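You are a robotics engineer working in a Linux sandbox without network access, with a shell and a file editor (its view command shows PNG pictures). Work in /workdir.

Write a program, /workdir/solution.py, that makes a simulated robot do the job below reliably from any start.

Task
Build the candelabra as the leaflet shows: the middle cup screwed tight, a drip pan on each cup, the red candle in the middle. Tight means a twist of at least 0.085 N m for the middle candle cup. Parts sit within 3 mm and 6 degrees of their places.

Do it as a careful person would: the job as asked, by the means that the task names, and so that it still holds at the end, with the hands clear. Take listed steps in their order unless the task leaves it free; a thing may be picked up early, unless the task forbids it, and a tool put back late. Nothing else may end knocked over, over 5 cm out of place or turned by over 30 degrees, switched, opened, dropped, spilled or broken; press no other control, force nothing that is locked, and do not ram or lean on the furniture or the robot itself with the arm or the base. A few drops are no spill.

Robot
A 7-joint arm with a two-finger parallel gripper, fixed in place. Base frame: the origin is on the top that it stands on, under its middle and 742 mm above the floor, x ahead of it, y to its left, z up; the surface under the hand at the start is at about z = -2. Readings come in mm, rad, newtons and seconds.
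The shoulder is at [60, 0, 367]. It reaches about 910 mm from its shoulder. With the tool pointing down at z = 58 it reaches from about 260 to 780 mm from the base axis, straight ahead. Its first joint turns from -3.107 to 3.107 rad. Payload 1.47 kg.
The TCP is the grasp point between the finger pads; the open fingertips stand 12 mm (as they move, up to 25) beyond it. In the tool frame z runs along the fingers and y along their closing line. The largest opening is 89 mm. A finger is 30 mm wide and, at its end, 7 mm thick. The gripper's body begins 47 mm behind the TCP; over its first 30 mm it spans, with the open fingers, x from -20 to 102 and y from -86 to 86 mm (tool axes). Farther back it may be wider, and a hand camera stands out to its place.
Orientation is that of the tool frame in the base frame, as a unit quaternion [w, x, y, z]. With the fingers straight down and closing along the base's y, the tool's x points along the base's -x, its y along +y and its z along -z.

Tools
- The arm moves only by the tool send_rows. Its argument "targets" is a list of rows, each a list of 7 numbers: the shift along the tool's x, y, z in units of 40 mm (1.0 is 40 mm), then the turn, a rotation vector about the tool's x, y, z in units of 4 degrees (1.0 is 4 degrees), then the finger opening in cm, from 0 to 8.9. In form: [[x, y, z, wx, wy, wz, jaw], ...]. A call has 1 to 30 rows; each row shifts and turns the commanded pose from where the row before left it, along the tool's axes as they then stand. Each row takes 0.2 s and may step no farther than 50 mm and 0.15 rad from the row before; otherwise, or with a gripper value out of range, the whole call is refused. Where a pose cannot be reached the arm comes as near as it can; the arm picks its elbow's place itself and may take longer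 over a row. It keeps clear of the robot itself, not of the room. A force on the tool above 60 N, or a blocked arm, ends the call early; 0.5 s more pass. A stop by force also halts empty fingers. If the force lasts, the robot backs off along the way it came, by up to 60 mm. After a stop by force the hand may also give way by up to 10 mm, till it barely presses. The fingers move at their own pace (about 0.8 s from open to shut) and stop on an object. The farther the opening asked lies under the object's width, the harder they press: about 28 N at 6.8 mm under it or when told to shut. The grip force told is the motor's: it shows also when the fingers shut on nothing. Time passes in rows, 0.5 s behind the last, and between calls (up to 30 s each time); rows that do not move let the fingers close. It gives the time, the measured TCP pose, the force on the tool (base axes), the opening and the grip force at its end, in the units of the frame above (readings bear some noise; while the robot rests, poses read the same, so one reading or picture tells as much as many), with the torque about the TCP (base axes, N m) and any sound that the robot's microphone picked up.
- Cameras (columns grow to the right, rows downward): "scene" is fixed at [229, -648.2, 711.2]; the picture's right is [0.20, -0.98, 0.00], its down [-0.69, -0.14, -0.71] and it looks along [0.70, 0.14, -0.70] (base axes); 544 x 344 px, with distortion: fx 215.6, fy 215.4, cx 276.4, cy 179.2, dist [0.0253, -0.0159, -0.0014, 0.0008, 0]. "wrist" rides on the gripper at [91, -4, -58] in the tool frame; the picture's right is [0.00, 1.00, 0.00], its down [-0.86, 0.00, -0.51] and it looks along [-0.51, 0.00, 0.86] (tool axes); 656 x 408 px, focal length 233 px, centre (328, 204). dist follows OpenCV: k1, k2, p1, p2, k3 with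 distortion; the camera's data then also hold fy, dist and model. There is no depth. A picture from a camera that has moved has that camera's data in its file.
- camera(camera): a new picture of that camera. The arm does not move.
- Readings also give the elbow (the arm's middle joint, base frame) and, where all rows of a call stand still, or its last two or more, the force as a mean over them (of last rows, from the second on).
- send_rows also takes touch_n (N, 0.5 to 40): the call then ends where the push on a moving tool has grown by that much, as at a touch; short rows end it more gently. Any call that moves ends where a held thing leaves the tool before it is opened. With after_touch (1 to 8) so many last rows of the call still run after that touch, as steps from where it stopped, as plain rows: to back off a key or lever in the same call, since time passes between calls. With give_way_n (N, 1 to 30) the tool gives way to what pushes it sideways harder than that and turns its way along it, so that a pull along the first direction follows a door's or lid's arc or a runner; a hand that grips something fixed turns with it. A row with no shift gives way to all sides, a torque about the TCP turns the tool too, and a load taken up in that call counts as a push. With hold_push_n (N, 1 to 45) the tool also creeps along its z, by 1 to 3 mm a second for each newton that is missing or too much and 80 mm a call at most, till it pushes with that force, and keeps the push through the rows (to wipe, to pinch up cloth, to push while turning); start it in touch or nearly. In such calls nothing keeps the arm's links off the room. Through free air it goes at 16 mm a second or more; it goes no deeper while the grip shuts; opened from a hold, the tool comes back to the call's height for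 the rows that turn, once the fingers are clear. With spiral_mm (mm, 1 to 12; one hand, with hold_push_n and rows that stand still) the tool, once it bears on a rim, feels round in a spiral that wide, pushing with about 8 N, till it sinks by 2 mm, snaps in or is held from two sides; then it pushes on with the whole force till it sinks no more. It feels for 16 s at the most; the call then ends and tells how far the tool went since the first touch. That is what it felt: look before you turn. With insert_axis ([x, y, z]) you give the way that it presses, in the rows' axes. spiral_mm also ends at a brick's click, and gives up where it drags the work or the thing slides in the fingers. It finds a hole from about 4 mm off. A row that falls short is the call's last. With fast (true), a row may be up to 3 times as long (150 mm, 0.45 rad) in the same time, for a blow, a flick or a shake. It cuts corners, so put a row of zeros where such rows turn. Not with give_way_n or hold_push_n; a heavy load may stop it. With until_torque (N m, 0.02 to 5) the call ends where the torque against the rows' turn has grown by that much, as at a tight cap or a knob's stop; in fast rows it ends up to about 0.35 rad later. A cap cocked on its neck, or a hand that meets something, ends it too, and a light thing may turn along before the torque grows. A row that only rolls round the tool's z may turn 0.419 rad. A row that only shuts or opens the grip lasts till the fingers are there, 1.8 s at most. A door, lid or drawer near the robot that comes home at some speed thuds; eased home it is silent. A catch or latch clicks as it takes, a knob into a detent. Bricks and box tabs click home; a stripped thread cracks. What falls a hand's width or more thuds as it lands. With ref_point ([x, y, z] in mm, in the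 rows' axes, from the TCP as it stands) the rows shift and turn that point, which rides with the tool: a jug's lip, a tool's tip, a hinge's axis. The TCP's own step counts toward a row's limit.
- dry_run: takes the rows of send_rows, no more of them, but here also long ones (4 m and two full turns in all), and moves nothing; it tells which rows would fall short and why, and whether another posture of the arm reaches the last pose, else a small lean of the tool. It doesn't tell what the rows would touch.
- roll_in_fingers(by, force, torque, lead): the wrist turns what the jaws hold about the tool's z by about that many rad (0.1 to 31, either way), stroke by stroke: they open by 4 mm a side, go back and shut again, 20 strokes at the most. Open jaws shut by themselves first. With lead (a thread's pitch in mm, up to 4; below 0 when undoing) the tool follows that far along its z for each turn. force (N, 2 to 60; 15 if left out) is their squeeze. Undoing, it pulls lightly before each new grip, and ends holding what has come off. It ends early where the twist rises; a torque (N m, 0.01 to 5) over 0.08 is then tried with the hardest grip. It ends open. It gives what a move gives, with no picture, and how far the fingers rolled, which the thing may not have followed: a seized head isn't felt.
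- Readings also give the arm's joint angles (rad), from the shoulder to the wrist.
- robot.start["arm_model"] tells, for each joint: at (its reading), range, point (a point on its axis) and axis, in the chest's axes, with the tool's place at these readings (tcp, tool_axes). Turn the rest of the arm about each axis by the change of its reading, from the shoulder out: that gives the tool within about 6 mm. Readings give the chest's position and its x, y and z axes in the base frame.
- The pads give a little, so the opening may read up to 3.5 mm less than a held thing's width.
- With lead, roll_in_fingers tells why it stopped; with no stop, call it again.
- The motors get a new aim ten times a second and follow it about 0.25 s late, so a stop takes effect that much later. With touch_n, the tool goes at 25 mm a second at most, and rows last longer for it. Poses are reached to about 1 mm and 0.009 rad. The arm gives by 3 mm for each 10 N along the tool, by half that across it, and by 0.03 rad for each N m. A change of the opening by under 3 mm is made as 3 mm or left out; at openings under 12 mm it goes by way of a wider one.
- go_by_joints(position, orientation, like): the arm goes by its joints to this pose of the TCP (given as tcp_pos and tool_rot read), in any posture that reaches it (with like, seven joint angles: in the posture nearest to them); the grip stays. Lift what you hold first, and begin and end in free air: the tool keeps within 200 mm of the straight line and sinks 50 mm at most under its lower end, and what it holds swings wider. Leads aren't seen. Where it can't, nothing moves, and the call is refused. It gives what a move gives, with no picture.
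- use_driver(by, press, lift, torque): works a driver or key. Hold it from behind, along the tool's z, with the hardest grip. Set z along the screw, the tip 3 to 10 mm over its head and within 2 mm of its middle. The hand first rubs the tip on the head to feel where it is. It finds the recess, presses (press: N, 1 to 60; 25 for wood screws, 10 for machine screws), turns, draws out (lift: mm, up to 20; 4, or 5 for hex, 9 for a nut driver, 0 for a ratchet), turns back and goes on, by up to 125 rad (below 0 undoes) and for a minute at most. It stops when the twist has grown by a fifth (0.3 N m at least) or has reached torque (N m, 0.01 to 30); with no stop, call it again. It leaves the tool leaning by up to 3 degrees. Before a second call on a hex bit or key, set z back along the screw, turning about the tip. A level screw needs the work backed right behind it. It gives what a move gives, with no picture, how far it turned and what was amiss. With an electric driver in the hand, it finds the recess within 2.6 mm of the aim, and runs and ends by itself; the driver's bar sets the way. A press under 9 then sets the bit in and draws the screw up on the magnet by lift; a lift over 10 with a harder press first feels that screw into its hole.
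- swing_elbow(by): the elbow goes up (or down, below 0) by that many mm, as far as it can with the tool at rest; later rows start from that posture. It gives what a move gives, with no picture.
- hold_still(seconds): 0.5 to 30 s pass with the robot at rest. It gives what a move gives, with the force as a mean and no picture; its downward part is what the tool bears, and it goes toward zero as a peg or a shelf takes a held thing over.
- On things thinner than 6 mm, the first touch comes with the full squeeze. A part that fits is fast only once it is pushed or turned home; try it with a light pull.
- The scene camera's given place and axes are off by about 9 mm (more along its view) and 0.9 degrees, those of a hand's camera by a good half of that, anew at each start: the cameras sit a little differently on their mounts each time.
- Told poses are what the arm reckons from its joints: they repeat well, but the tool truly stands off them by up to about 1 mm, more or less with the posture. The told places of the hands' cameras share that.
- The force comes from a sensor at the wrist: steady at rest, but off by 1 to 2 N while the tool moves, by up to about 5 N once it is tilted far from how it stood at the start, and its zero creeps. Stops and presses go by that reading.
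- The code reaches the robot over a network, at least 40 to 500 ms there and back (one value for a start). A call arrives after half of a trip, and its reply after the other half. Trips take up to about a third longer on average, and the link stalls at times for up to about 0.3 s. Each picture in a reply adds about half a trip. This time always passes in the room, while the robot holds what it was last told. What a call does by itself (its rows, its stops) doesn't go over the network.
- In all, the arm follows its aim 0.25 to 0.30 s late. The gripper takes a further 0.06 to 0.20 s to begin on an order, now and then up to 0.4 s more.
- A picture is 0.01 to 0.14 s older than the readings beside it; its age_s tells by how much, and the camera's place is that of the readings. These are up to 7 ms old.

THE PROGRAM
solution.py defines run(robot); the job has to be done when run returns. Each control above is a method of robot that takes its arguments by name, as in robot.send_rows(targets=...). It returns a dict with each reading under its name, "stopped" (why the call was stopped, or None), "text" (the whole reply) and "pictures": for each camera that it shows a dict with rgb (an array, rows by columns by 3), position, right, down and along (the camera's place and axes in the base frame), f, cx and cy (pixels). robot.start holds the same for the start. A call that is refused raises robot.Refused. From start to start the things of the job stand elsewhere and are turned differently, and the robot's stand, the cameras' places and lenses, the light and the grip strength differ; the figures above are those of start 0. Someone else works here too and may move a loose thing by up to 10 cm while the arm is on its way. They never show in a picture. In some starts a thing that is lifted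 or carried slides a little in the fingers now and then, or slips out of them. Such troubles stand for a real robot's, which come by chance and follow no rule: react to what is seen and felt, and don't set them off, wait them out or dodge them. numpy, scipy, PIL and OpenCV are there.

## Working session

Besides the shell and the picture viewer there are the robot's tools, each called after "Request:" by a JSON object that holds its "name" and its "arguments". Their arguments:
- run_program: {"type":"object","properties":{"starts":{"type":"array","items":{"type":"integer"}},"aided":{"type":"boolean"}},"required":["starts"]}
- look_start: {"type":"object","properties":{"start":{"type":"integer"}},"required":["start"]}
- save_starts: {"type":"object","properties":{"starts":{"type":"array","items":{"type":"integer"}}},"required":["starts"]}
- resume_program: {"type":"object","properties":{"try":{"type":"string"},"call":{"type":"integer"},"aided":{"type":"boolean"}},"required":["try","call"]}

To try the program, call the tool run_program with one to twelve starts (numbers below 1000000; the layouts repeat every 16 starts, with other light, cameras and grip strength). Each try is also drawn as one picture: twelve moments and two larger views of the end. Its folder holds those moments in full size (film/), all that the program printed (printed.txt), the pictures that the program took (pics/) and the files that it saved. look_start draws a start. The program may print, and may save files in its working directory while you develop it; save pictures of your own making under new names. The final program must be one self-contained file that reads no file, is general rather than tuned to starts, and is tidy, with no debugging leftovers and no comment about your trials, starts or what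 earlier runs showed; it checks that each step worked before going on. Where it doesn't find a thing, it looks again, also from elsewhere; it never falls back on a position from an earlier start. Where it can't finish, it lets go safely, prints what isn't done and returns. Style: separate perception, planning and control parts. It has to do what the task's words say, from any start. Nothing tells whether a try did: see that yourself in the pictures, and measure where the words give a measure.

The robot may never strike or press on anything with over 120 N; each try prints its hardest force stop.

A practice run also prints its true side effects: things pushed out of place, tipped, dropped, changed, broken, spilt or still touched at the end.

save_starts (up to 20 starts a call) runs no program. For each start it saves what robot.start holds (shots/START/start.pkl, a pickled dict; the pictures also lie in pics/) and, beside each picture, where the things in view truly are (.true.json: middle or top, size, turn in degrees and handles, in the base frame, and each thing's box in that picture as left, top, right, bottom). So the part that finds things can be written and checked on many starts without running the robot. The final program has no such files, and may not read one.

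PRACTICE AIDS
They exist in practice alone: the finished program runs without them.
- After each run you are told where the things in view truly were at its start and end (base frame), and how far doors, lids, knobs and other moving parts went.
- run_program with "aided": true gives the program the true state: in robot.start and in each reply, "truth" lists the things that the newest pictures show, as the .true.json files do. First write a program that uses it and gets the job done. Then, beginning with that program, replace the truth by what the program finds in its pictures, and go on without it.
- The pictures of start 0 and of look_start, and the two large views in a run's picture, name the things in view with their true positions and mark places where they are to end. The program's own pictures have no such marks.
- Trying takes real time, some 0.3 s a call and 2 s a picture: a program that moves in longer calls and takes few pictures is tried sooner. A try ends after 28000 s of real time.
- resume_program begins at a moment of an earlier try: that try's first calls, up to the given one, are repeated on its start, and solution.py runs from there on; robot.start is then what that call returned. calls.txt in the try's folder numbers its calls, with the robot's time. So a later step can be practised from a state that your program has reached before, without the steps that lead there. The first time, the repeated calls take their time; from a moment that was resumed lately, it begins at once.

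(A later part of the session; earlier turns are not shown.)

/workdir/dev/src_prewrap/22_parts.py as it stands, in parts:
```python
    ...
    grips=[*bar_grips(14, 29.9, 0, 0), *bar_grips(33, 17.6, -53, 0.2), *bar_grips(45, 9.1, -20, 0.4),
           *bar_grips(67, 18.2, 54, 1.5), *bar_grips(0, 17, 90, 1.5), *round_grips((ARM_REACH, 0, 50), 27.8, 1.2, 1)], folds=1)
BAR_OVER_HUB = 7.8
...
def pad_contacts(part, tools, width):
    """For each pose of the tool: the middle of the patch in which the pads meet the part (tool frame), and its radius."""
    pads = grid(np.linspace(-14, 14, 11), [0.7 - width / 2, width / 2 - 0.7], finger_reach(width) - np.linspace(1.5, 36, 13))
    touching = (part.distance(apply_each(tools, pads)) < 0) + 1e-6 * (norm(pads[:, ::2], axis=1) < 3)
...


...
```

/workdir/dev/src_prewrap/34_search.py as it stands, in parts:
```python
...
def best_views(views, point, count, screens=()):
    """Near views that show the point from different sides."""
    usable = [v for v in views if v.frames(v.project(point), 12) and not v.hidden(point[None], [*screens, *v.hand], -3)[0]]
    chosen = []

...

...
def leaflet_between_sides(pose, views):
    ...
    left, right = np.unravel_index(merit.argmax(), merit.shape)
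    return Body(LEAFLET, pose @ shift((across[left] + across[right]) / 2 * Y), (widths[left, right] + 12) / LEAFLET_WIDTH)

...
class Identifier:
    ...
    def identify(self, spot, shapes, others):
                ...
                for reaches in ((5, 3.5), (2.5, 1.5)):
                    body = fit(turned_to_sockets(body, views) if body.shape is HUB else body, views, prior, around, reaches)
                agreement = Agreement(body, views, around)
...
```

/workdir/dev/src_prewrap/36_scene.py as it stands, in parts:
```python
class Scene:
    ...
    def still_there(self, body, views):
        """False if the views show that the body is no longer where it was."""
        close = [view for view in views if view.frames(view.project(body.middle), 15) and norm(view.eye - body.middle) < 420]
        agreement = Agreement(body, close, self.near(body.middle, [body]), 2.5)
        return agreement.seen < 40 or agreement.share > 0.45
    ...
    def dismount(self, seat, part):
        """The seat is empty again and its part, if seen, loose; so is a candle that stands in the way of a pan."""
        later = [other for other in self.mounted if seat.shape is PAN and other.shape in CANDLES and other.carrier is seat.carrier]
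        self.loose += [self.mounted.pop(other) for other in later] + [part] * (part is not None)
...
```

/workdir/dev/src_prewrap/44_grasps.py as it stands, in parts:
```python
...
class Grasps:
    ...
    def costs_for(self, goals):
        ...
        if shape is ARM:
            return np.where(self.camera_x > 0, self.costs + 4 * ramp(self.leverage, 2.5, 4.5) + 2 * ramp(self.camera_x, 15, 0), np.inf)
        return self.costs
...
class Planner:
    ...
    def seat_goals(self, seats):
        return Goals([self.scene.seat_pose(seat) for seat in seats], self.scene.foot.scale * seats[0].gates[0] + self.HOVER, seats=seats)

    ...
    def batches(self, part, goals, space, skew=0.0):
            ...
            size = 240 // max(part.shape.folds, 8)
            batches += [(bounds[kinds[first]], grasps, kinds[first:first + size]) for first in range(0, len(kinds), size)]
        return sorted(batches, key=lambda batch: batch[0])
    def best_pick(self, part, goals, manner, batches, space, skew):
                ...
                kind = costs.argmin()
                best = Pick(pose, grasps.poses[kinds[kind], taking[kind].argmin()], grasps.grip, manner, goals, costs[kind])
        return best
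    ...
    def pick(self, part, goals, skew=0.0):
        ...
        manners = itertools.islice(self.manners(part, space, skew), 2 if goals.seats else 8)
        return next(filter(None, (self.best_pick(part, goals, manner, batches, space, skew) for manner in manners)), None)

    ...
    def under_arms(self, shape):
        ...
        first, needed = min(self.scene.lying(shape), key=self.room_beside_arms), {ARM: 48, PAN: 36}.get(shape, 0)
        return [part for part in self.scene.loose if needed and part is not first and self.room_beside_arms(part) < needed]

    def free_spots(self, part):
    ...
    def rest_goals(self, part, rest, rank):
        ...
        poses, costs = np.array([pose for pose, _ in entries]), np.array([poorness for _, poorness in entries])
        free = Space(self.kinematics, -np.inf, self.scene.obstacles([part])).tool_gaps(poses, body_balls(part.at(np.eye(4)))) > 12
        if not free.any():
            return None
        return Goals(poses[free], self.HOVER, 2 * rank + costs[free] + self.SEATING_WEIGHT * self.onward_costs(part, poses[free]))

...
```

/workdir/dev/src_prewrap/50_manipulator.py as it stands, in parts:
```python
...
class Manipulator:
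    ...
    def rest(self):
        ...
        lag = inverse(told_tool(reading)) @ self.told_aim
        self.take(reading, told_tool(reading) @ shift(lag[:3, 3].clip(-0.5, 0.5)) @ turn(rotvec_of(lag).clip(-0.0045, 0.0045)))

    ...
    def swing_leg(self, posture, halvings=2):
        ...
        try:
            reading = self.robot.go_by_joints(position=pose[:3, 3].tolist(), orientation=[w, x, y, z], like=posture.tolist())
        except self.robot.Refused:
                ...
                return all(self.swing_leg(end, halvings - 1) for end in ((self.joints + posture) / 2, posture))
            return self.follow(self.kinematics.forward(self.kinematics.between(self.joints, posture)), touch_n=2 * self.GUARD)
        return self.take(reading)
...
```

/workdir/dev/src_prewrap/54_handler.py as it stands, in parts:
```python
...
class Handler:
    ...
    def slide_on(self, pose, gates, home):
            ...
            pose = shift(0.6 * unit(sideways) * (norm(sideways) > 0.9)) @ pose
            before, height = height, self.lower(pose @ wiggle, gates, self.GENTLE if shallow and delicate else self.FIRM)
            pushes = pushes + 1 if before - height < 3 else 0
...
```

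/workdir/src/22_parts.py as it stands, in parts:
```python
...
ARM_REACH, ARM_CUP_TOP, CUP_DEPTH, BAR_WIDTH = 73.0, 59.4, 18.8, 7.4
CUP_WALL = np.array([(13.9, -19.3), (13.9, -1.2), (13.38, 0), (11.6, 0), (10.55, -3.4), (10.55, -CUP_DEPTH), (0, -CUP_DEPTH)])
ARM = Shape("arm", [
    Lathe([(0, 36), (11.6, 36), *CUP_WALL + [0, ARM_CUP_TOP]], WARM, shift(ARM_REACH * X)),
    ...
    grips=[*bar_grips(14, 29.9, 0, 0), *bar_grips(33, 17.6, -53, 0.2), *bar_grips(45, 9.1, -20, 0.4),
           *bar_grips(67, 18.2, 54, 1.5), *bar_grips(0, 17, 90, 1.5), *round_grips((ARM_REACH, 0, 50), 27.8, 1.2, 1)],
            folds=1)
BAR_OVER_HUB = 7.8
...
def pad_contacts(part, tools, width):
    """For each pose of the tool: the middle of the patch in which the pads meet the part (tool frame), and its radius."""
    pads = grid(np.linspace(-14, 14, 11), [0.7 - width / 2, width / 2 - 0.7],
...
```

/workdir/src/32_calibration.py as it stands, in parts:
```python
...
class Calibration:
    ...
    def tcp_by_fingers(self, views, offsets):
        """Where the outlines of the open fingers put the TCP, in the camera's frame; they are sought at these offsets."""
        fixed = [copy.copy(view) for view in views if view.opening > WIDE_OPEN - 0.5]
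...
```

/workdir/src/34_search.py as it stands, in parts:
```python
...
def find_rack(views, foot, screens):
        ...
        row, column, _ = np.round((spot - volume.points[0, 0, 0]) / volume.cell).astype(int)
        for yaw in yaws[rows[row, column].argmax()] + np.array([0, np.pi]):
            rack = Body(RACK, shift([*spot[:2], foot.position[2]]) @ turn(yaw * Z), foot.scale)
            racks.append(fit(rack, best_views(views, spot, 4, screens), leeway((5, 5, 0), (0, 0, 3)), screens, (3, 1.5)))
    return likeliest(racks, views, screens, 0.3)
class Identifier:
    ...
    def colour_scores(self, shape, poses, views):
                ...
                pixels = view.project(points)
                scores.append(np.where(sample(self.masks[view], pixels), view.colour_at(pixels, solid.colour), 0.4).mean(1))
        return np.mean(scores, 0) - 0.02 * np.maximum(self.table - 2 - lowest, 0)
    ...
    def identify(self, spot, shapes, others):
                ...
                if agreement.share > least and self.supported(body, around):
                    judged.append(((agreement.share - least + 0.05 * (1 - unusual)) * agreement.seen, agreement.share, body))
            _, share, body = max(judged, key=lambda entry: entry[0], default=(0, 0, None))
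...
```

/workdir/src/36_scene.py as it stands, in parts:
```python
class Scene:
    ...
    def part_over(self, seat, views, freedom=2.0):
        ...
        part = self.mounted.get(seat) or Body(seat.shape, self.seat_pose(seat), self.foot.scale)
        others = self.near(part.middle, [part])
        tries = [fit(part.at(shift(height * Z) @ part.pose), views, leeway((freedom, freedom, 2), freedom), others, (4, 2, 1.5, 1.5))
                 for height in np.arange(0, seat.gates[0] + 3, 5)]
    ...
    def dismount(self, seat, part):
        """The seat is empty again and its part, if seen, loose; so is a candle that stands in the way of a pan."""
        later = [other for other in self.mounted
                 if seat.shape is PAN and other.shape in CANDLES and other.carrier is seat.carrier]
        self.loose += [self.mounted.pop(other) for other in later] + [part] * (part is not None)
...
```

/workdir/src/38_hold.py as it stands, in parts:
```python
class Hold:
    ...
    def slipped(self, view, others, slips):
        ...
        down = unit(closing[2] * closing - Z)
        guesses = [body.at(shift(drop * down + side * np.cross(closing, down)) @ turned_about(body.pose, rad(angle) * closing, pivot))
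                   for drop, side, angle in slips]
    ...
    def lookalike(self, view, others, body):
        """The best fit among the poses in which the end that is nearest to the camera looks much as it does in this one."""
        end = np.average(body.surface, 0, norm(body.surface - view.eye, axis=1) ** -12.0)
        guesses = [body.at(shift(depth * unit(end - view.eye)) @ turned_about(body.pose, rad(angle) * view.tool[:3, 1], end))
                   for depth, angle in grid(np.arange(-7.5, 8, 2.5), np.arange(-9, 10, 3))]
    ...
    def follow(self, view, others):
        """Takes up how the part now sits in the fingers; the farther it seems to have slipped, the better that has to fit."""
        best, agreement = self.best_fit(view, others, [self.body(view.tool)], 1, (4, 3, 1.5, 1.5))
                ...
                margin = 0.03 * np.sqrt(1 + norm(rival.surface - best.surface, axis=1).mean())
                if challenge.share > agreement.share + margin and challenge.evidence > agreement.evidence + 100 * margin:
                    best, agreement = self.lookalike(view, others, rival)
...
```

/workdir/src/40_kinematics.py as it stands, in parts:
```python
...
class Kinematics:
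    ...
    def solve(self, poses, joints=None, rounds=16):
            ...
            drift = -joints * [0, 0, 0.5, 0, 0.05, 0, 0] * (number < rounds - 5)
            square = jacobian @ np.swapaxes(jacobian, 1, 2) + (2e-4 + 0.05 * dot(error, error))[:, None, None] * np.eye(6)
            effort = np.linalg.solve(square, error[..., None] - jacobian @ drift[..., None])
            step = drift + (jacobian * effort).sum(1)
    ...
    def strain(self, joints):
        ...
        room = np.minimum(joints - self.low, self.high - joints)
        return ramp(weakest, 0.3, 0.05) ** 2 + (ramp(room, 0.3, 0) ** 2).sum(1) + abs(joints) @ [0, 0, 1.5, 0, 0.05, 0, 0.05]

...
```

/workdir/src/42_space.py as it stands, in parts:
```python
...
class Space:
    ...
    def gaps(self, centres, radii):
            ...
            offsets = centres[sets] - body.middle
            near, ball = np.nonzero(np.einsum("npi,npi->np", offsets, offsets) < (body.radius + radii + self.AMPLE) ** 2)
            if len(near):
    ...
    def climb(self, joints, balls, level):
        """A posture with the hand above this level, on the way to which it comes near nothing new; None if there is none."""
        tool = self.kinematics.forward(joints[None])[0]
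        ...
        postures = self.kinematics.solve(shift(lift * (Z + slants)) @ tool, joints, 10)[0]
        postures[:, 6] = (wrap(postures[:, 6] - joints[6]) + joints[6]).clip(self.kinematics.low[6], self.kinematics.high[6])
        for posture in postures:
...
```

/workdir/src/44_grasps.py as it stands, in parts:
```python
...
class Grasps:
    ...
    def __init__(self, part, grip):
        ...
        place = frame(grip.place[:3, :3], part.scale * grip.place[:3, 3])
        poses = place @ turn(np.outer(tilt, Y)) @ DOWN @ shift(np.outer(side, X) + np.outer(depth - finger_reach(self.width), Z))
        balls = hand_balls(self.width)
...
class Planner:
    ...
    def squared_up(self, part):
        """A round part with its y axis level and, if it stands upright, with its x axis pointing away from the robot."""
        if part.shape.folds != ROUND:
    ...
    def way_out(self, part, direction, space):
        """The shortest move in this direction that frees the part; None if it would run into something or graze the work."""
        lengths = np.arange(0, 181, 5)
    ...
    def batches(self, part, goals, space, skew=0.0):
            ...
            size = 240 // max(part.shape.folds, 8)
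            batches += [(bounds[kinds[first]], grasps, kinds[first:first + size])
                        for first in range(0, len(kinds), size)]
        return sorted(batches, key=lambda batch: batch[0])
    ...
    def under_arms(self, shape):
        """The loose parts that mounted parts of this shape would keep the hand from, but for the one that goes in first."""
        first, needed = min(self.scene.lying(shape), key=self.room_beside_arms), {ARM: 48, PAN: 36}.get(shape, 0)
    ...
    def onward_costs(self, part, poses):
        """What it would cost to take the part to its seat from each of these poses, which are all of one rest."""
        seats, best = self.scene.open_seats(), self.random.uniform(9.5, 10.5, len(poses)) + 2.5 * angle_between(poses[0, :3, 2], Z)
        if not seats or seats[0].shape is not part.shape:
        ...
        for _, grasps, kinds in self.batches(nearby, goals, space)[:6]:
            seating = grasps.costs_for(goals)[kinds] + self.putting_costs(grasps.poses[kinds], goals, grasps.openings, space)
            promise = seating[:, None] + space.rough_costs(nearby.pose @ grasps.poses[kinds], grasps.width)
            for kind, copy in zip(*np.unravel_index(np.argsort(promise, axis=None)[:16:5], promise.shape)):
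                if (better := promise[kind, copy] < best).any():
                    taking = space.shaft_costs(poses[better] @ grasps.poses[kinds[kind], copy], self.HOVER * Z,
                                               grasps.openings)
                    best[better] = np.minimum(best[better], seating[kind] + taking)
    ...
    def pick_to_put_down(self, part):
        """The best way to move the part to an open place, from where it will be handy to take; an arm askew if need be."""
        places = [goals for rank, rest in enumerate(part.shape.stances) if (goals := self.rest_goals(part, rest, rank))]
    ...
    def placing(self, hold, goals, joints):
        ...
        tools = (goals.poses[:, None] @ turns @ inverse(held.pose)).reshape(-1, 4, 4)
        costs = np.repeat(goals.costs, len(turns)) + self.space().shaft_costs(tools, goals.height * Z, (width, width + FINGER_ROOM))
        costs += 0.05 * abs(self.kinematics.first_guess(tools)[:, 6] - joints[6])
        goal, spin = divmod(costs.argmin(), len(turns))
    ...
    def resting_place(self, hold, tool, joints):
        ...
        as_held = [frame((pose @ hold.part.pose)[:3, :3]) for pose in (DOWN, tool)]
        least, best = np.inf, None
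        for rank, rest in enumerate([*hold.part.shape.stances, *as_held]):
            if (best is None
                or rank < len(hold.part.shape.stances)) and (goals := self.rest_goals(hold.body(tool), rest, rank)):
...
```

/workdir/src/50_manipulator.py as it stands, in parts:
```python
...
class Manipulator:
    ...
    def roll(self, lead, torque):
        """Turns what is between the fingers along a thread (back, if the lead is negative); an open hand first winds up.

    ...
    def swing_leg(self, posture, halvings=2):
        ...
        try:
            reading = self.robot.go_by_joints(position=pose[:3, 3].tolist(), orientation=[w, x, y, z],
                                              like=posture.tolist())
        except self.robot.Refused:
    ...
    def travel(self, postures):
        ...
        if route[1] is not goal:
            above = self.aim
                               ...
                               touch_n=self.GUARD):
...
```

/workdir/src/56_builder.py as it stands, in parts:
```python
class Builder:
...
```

```bash
cd /workdir && cp dev/src_prewrap/*.py src/ && cat > /tmp/tidy.py <<'E'
import sys;sys.path.insert(0,'dev')
from ed import *
sub('src/22_parts.py',
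"(10.55, -3.4), (10.55, -CUP_DEPTH), (0, -CUP_DEPTH)])","(10.55, -3.4),\n                     (10.55, -CUP_DEPTH), (0, -CUP_DEPTH)])",
"*bar_grips(0, 17, 90, 1.5), *round_grips((ARM_REACH, 0, 50), 27.8, 1.2, 1)], folds=1)","*bar_grips(0, 17, 90, 1.5), *round_grips((ARM_REACH, 0, 50), 27.8, 1.2, 1)],\n    folds=1)",
"For each pose of the tool: the middle of the patch in which the pads meet the part (tool frame), and its radius.","For each pose of the tool: the middle (tool frame) and radius of the patch in which the pads meet the part.",
"    pads = grid(np.linspace(-14, 14, 11), [0.7 - width / 2, width / 2 - 0.7], finger_reach(width) - np.linspace(1.5, 36, 13))",
"    depths = finger_reach(width) - np.linspace(1.5, 36, 13)\n    pads = grid(np.linspace(-14, 14, 11), [0.7 - width / 2, width / 2 - 0.7], depths)")
sub('src/32_calibration.py',"Where the outlines of the open fingers put the TCP, in the camera's frame; they are sought at these offsets.","Where the open fingers, sought at these offsets, put the TCP in the camera's frame.")
sub('src/34_search.py',
"    usable = [v for v in views if v.frames(v.project(point), 12) and not v.hidden(point[None], [*screens, *v.hand], -3)[0]]",
"    usable = [view for view in views\n              if view.frames(view.project(point), 12) and not view.hidden(point[None], [*screens, *view.hand], -3)[0]]",
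"    return Body(LEAFLET, pose @ shift((across[left] + across[right]) / 2 * Y), (widths[left, right] + 12) / LEAFLET_WIDTH)",
"    middle = (across[left] + across[right]) / 2\n    return Body(LEAFLET, pose @ shift(middle * Y), (widths[left, right] + 12) / LEAFLET_WIDTH)",
"        for yaw in yaws[rows[row, column].argmax()] + np.array([0, np.pi]):","        near = best_views(views, spot, 4, screens)\n        for yaw in yaws[rows[row, column].argmax()] + np.array([0, np.pi]):",
"fit(rack, best_views(views, spot, 4, screens), ","fit(rack, near, ",
"                scores.append(np.where(sample(self.masks[view], pixels), view.colour_at(pixels, solid.colour), 0.4).mean(1))",
"                in_sight = sample(self.masks[view], pixels)\n                scores.append(np.where(in_sight, view.colour_at(pixels, solid.colour), 0.4).mean(1))",
"                    body = fit(turned_to_sockets(body, views) if body.shape is HUB else body, views, prior, around, reaches)",
"                    body = turned_to_sockets(body, views) if body.shape is HUB else body\n                    body = fit(body, views, prior, around, reaches)",
"                    judged.append(((agreement.share - least + 0.05 * (1 - unusual)) * agreement.seen, agreement.share, body))",
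"                    merit = (agreement.share - least + 0.05 * (1 - unusual)) * agreement.seen\n                    judged.append((merit, agreement.share, body))")
sub('src/36_scene.py',
"""        others = self.near(part.middle, [part])
        tries = [fit(part.at(shift(height * Z) @ part.pose), views, leeway((freedom, freedom, 2), freedom), others, (4, 2, 1.5, 1.5))""",
"""        others, prior = self.near(part.middle, [part]), leeway((freedom, freedom, 2), freedom)
        tries = [fit(part.at(shift(height * Z) @ part.pose), views, prior, others, (4, 2, 1.5, 1.5))""",
"        close = [view for view in views if view.frames","        close = [view for view in views\n                 if view.frames",
"        later = [other for other in self.mounted if seat.shape","        later = [other for other in self.mounted\n                 if seat.shape")
sub('src/38_hold.py',
"""        guesses = [body.at(shift(drop * down + side * np.cross(closing, down)) @ turned_about(body.pose, rad(angle) * closing, pivot))""",
"""        sideways = np.cross(closing, down)
        guesses = [body.at(shift(drop * down + side * sideways) @ turned_about(body.pose, rad(angle) * closing, pivot))""",
"The best fit among the poses in which the end that is nearest to the camera looks much as it does in this one.","The best fit among the poses in which the end nearest to the camera looks much as it does in this one.",
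"""        guesses = [body.at(shift(depth * unit(end - view.eye)) @ turned_about(body.pose, rad(angle) * view.tool[:3, 1], end))""",
"""        sight, closing = unit(end - view.eye), view.tool[:3, 1]
        guesses = [body.at(shift(depth * sight) @ turned_about(body.pose, rad(angle) * closing, end))""",
"Takes up how the part now sits in the fingers; the farther it seems to have slipped, the better that has to fit.","Takes up how the part now sits in the fingers; the larger a slip seems, the better it has to fit.",
"                if challenge.share > agreement.share + margin and challenge.evidence > agreement.evidence + 100 * margin:",
"                if min(challenge.share - agreement.share, (challenge.evidence - agreement.evidence) / 100) > margin:")
sub('src/40_kinematics.py',
"            square = jacobian @ np.swapaxes(jacobian, 1, 2) + (2e-4 + 0.05 * dot(error, error))[:, None, None] * np.eye(6)\n            effort = np.linalg.solve(square,",
"            damping = (2e-4 + 0.05 * dot(error, error))[:, None, None] * np.eye(6)\n            mobility = jacobian @ np.swapaxes(jacobian, 1, 2) + damping\n            effort = np.linalg.solve(mobility,",
"        return ramp(weakest, 0.3, 0.05) ** 2 + (ramp(room, 0.3, 0) ** 2).sum(1) + abs(joints) @ [0, 0, 1.5, 0, 0.05, 0, 0.05]",
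"        twisted = abs(joints) @ [0, 0, 1.5, 0, 0.05, 0, 0.05]\n        return ramp(weakest, 0.3, 0.05) ** 2 + (ramp(room, 0.3, 0) ** 2).sum(1) + twisted")
sub('src/42_space.py',
"""            near, ball = np.nonzero(np.einsum("npi,npi->np", offsets, offsets) < (body.radius + radii + self.AMPLE) ** 2)""",
"""            squares = np.einsum("npi,npi->np", offsets, offsets)
            near, ball = np.nonzero(squares < (body.radius + radii + self.AMPLE) ** 2)""",
"A posture with the hand above this level, on the way to which it comes near nothing new; None if there is none.","A posture with the hand above this level, on the way to which it comes near nothing new; else None.",
"        postures[:, 6] = (wrap(postures[:, 6] - joints[6]) + joints[6]).clip(self.kinematics.low[6], self.kinematics.high[6])",
"        roll = wrap(postures[:, 6] - joints[6]) + joints[6]\n        postures[:, 6] = roll.clip(self.kinematics.low[6], self.kinematics.high[6])")
sub('src/44_grasps.py',
"        poses = place @ turn(np.outer(tilt, Y)) @ DOWN @ shift(np.outer(side, X) + np.outer(depth - finger_reach(self.width), Z))",
"        offsets = np.outer(side, X) + np.outer(depth - finger_reach(self.width), Z)\n        poses = place @ turn(np.outer(tilt, Y)) @ DOWN @ shift(offsets)",
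"            return np.where(self.camera_x > 0, self.costs + 4 * ramp(self.leverage, 2.5, 4.5) + 2 * ramp(self.camera_x, 15, 0), np.inf)",
"            costs = self.costs + 4 * ramp(self.leverage, 2.5, 4.5) + 2 * ramp(self.camera_x, 15, 0)\n            return np.where(self.camera_x > 0, costs, np.inf)",
"A round part with its y axis level and, if it stands upright, with its x axis pointing away from the robot.","A round part with its y axis level and, if it stands upright, its x axis pointing away from the robot.",
"        return Goals([self.scene.seat_pose(seat) for seat in seats], self.scene.foot.scale * seats[0].gates[0] + self.HOVER, seats=seats)",
"        height = self.scene.foot.scale * seats[0].gates[0] + self.HOVER\n        return Goals([self.scene.seat_pose(seat) for seat in seats], height, seats=seats)",
"The shortest move in this direction that frees the part; None if it would run into something or graze the work.","The shortest move in this direction that frees the part; None if it would hit a thing or graze the work.",
"kinds[first:first + size]) for first in range(0, len(kinds), size)]","kinds[first:first + size])\n                        for first in range(0, len(kinds), size)]",
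"                best = Pick(pose, grasps.poses[kinds[kind], taking[kind].argmin()], grasps.grip, manner, goals, costs[kind])",
"                grasp = grasps.poses[kinds[kind], taking[kind].argmin()]\n                best = Pick(pose, grasp, grasps.grip, manner, goals, costs[kind])",
"        return next(filter(None, (self.best_pick(part, goals, manner, batches, space, skew) for manner in manners)), None)",
"        picks = (self.best_pick(part, goals, manner, batches, space, skew) for manner in manners)\n        return next(filter(None, picks), None)",
"The loose parts that mounted parts of this shape would keep the hand from, but for the one that goes in first.","The loose parts that mounted parts of this shape would keep the hand from, but for the first to go in.",
"        return [part for part in self.scene.loose if needed and","        return [part for part in self.scene.loose\n                if needed and",
"        seats, best = self.scene.open_seats(), self.random.uniform(9.5","        seats = self.scene.open_seats()\n        best = self.random.uniform(9.5",
"""            seating = grasps.costs_for(goals)[kinds] + self.putting_costs(grasps.poses[kinds], goals, grasps.openings, space)
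            promise = seating[:, None] + space.rough_costs(nearby.pose @ grasps.poses[kinds], grasps.width)
            for kind, copy in zip(*np.unravel_index(np.argsort(promise, axis=None)[:16:5], promise.shape)):
                if (better := promise[kind, copy] < best).any():
                    taking = space.shaft_costs(poses[better] @ grasps.poses[kinds[kind], copy], self.HOVER * Z, grasps.openings)
""","""            tools = grasps.poses[kinds]
            seating = grasps.costs_for(goals)[kinds] + self.putting_costs(tools, goals, grasps.openings, space)
            promise = seating[:, None] + space.rough_costs(nearby.pose @ tools, grasps.width)
            for kind, fold in zip(*np.unravel_index(np.argsort(promise, axis=None)[:16:5], promise.shape)):
                if (better := promise[kind, fold] < best).any():
                    taking = space.shaft_costs(poses[better] @ tools[kind, fold], self.HOVER * Z, grasps.openings)
""",
"        free = Space(self.kinematics, -np.inf, self.scene.obstacles([part])).tool_gaps(poses, body_balls(part.at(np.eye(4)))) > 12",
"        things = Space(self.kinematics, -np.inf, self.scene.obstacles([part]))\n        free = things.tool_gaps(poses, body_balls(part.at(np.eye(4)))) > 12",
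"        return Goals(poses[free], self.HOVER, 2 * rank + costs[free] + self.SEATING_WEIGHT * self.onward_costs(part, poses[free]))",
"        onward = self.SEATING_WEIGHT * self.onward_costs(part, poses[free])\n        return Goals(poses[free], self.HOVER, 2 * rank + costs[free] + onward)",
"The best way to move the part to an open place, from where it will be handy to take; an arm askew if need be.","The best way to move the part to an open, handy place; an arm may be taken askew if need be.",
"        costs = np.repeat(goals.costs, len(turns)) + self.space().shaft_costs(tools, goals.height * Z, (width, width + FINGER_ROOM))\n",
"        costs = self.space().shaft_costs(tools, goals.height * Z, (width, width + FINGER_ROOM))\n        costs += np.repeat(goals.costs, len(turns))\n",
"""        least, best = np.inf, None
        for rank, rest in enumerate([*hold.part.shape.stances, *as_held]):
            if (best is None or rank < len(hold.part.shape.stances)) and""","""        stances, least, best = hold.part.shape.stances, np.inf, None
        for rank, rest in enumerate([*stances, *as_held]):
            if (best is None or rank < len(stances)) and""")
sub('src/50_manipulator.py',
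"        self.take(reading, told_tool(reading) @ shift(lag[:3, 3].clip(-0.5, 0.5)) @ turn(rotvec_of(lag).clip(-0.0045, 0.0045)))",
"        lag = shift(lag[:3, 3].clip(-0.5, 0.5)) @ turn(rotvec_of(lag).clip(-0.0045, 0.0045))\n        self.take(reading, told_tool(reading) @ lag)",
"Turns what is between the fingers along a thread (back, if the lead is negative); an open hand first winds up.","Turns what is between the fingers along a thread (back, with a negative lead); an open hand first winds up.",
"""            reading = self.robot.go_by_joints(position=pose[:3, 3].tolist(), orientation=[w, x, y, z], like=posture.tolist())""",
"""            reading = self.robot.go_by_joints(position=pose[:3, 3].tolist(), orientation=[w, x, y, z],
                                              like=posture.tolist())""",
"            return self.follow(self.kinematics.forward(self.kinematics.between(self.joints, posture)), touch_n=2 * self.GUARD)",
"            poses = self.kinematics.forward(self.kinematics.between(self.joints, posture))\n            return self.follow(poses, touch_n=2 * self.GUARD)",
"""            above = self.aim
            if not self.follow(self.kinematics.forward(self.kinematics.between(route[1], goal)[1:]), touch_n=self.GUARD):""",
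"""            above, descent = self.aim, self.kinematics.forward(self.kinematics.between(route[1], goal)[1:])
            if not self.follow(descent, touch_n=self.GUARD):""")
sub('src/54_handler.py',
"            before, height = height, self.lower(pose @ wiggle, gates, self.GENTLE if shallow and delicate else self.FIRM)",
"            force = self.GENTLE if shallow and delicate else self.FIRM\n            before, height = height, self.lower(pose @ wiggle, gates, force)")
sub('src/56_builder.py',
"""        parts = sorted(parts, key=self.planner.room_beside_arms)
        part = self.handler.last_put_down if self.handler.last_put_down in parts else parts[self.fetches // 2 % len(parts)]""",
"""        parts, latest = sorted(parts, key=self.planner.room_beside_arms), self.handler.last_put_down
        part = latest if latest in parts else parts[self.fetches // 2 % len(parts)]""",
"Takes a step; after a setback, says so and notes where to look again. Returns what the step does, else true.","Takes a step and returns its result; after a setback, says so, notes where to look and returns true.")
E
python3 /tmp/tidy.py && awk 'length>120{print FILENAME": "$0}' src/*.py; dev/build.sh dev/lib.py dev/debug.py; dev/build.sh solution.py; python3 -c "
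import solution" && rm -rf __pycache__ && cp -r src dev/src_032; wc solution.py
```

```text
src/44_grasps.py:         return postures[np.argsort(costs + 0.5 * self.kinematics.strain(postures) + 0.1 * abs(postures - joints).sum(1))]
  2698  15337 133329 solution.py
```

```bash
cd /workdir && python3 - <<'E'
import sys;sys.path.insert(0,'dev')
from ed import *
sub('src/44_grasps.py',"        return postures[np.argsort(costs + 0.5 * self.kinematics.strain(postures) + 0.1 * abs(postures - joints).sum(1))]",
"        costs += 0.5 * self.kinematics.strain(postures) + 0.1 * abs(postures - joints).sum(1)\n        return postures[np.argsort(costs)]")
E
dev/build.sh dev/lib.py dev/debug.py; dev/build.sh solution.py; cp src/*.py dev/src_032/; python3 -B -c "import solution" && grep -c "truth\|pickle\|log(" solution.py; grep -n "truth\|pickle" solution.py; md5sum solution.py
```

```text
4
2a4c23b31e7bd4a99b80d37a34a36c3b  solution.py
```

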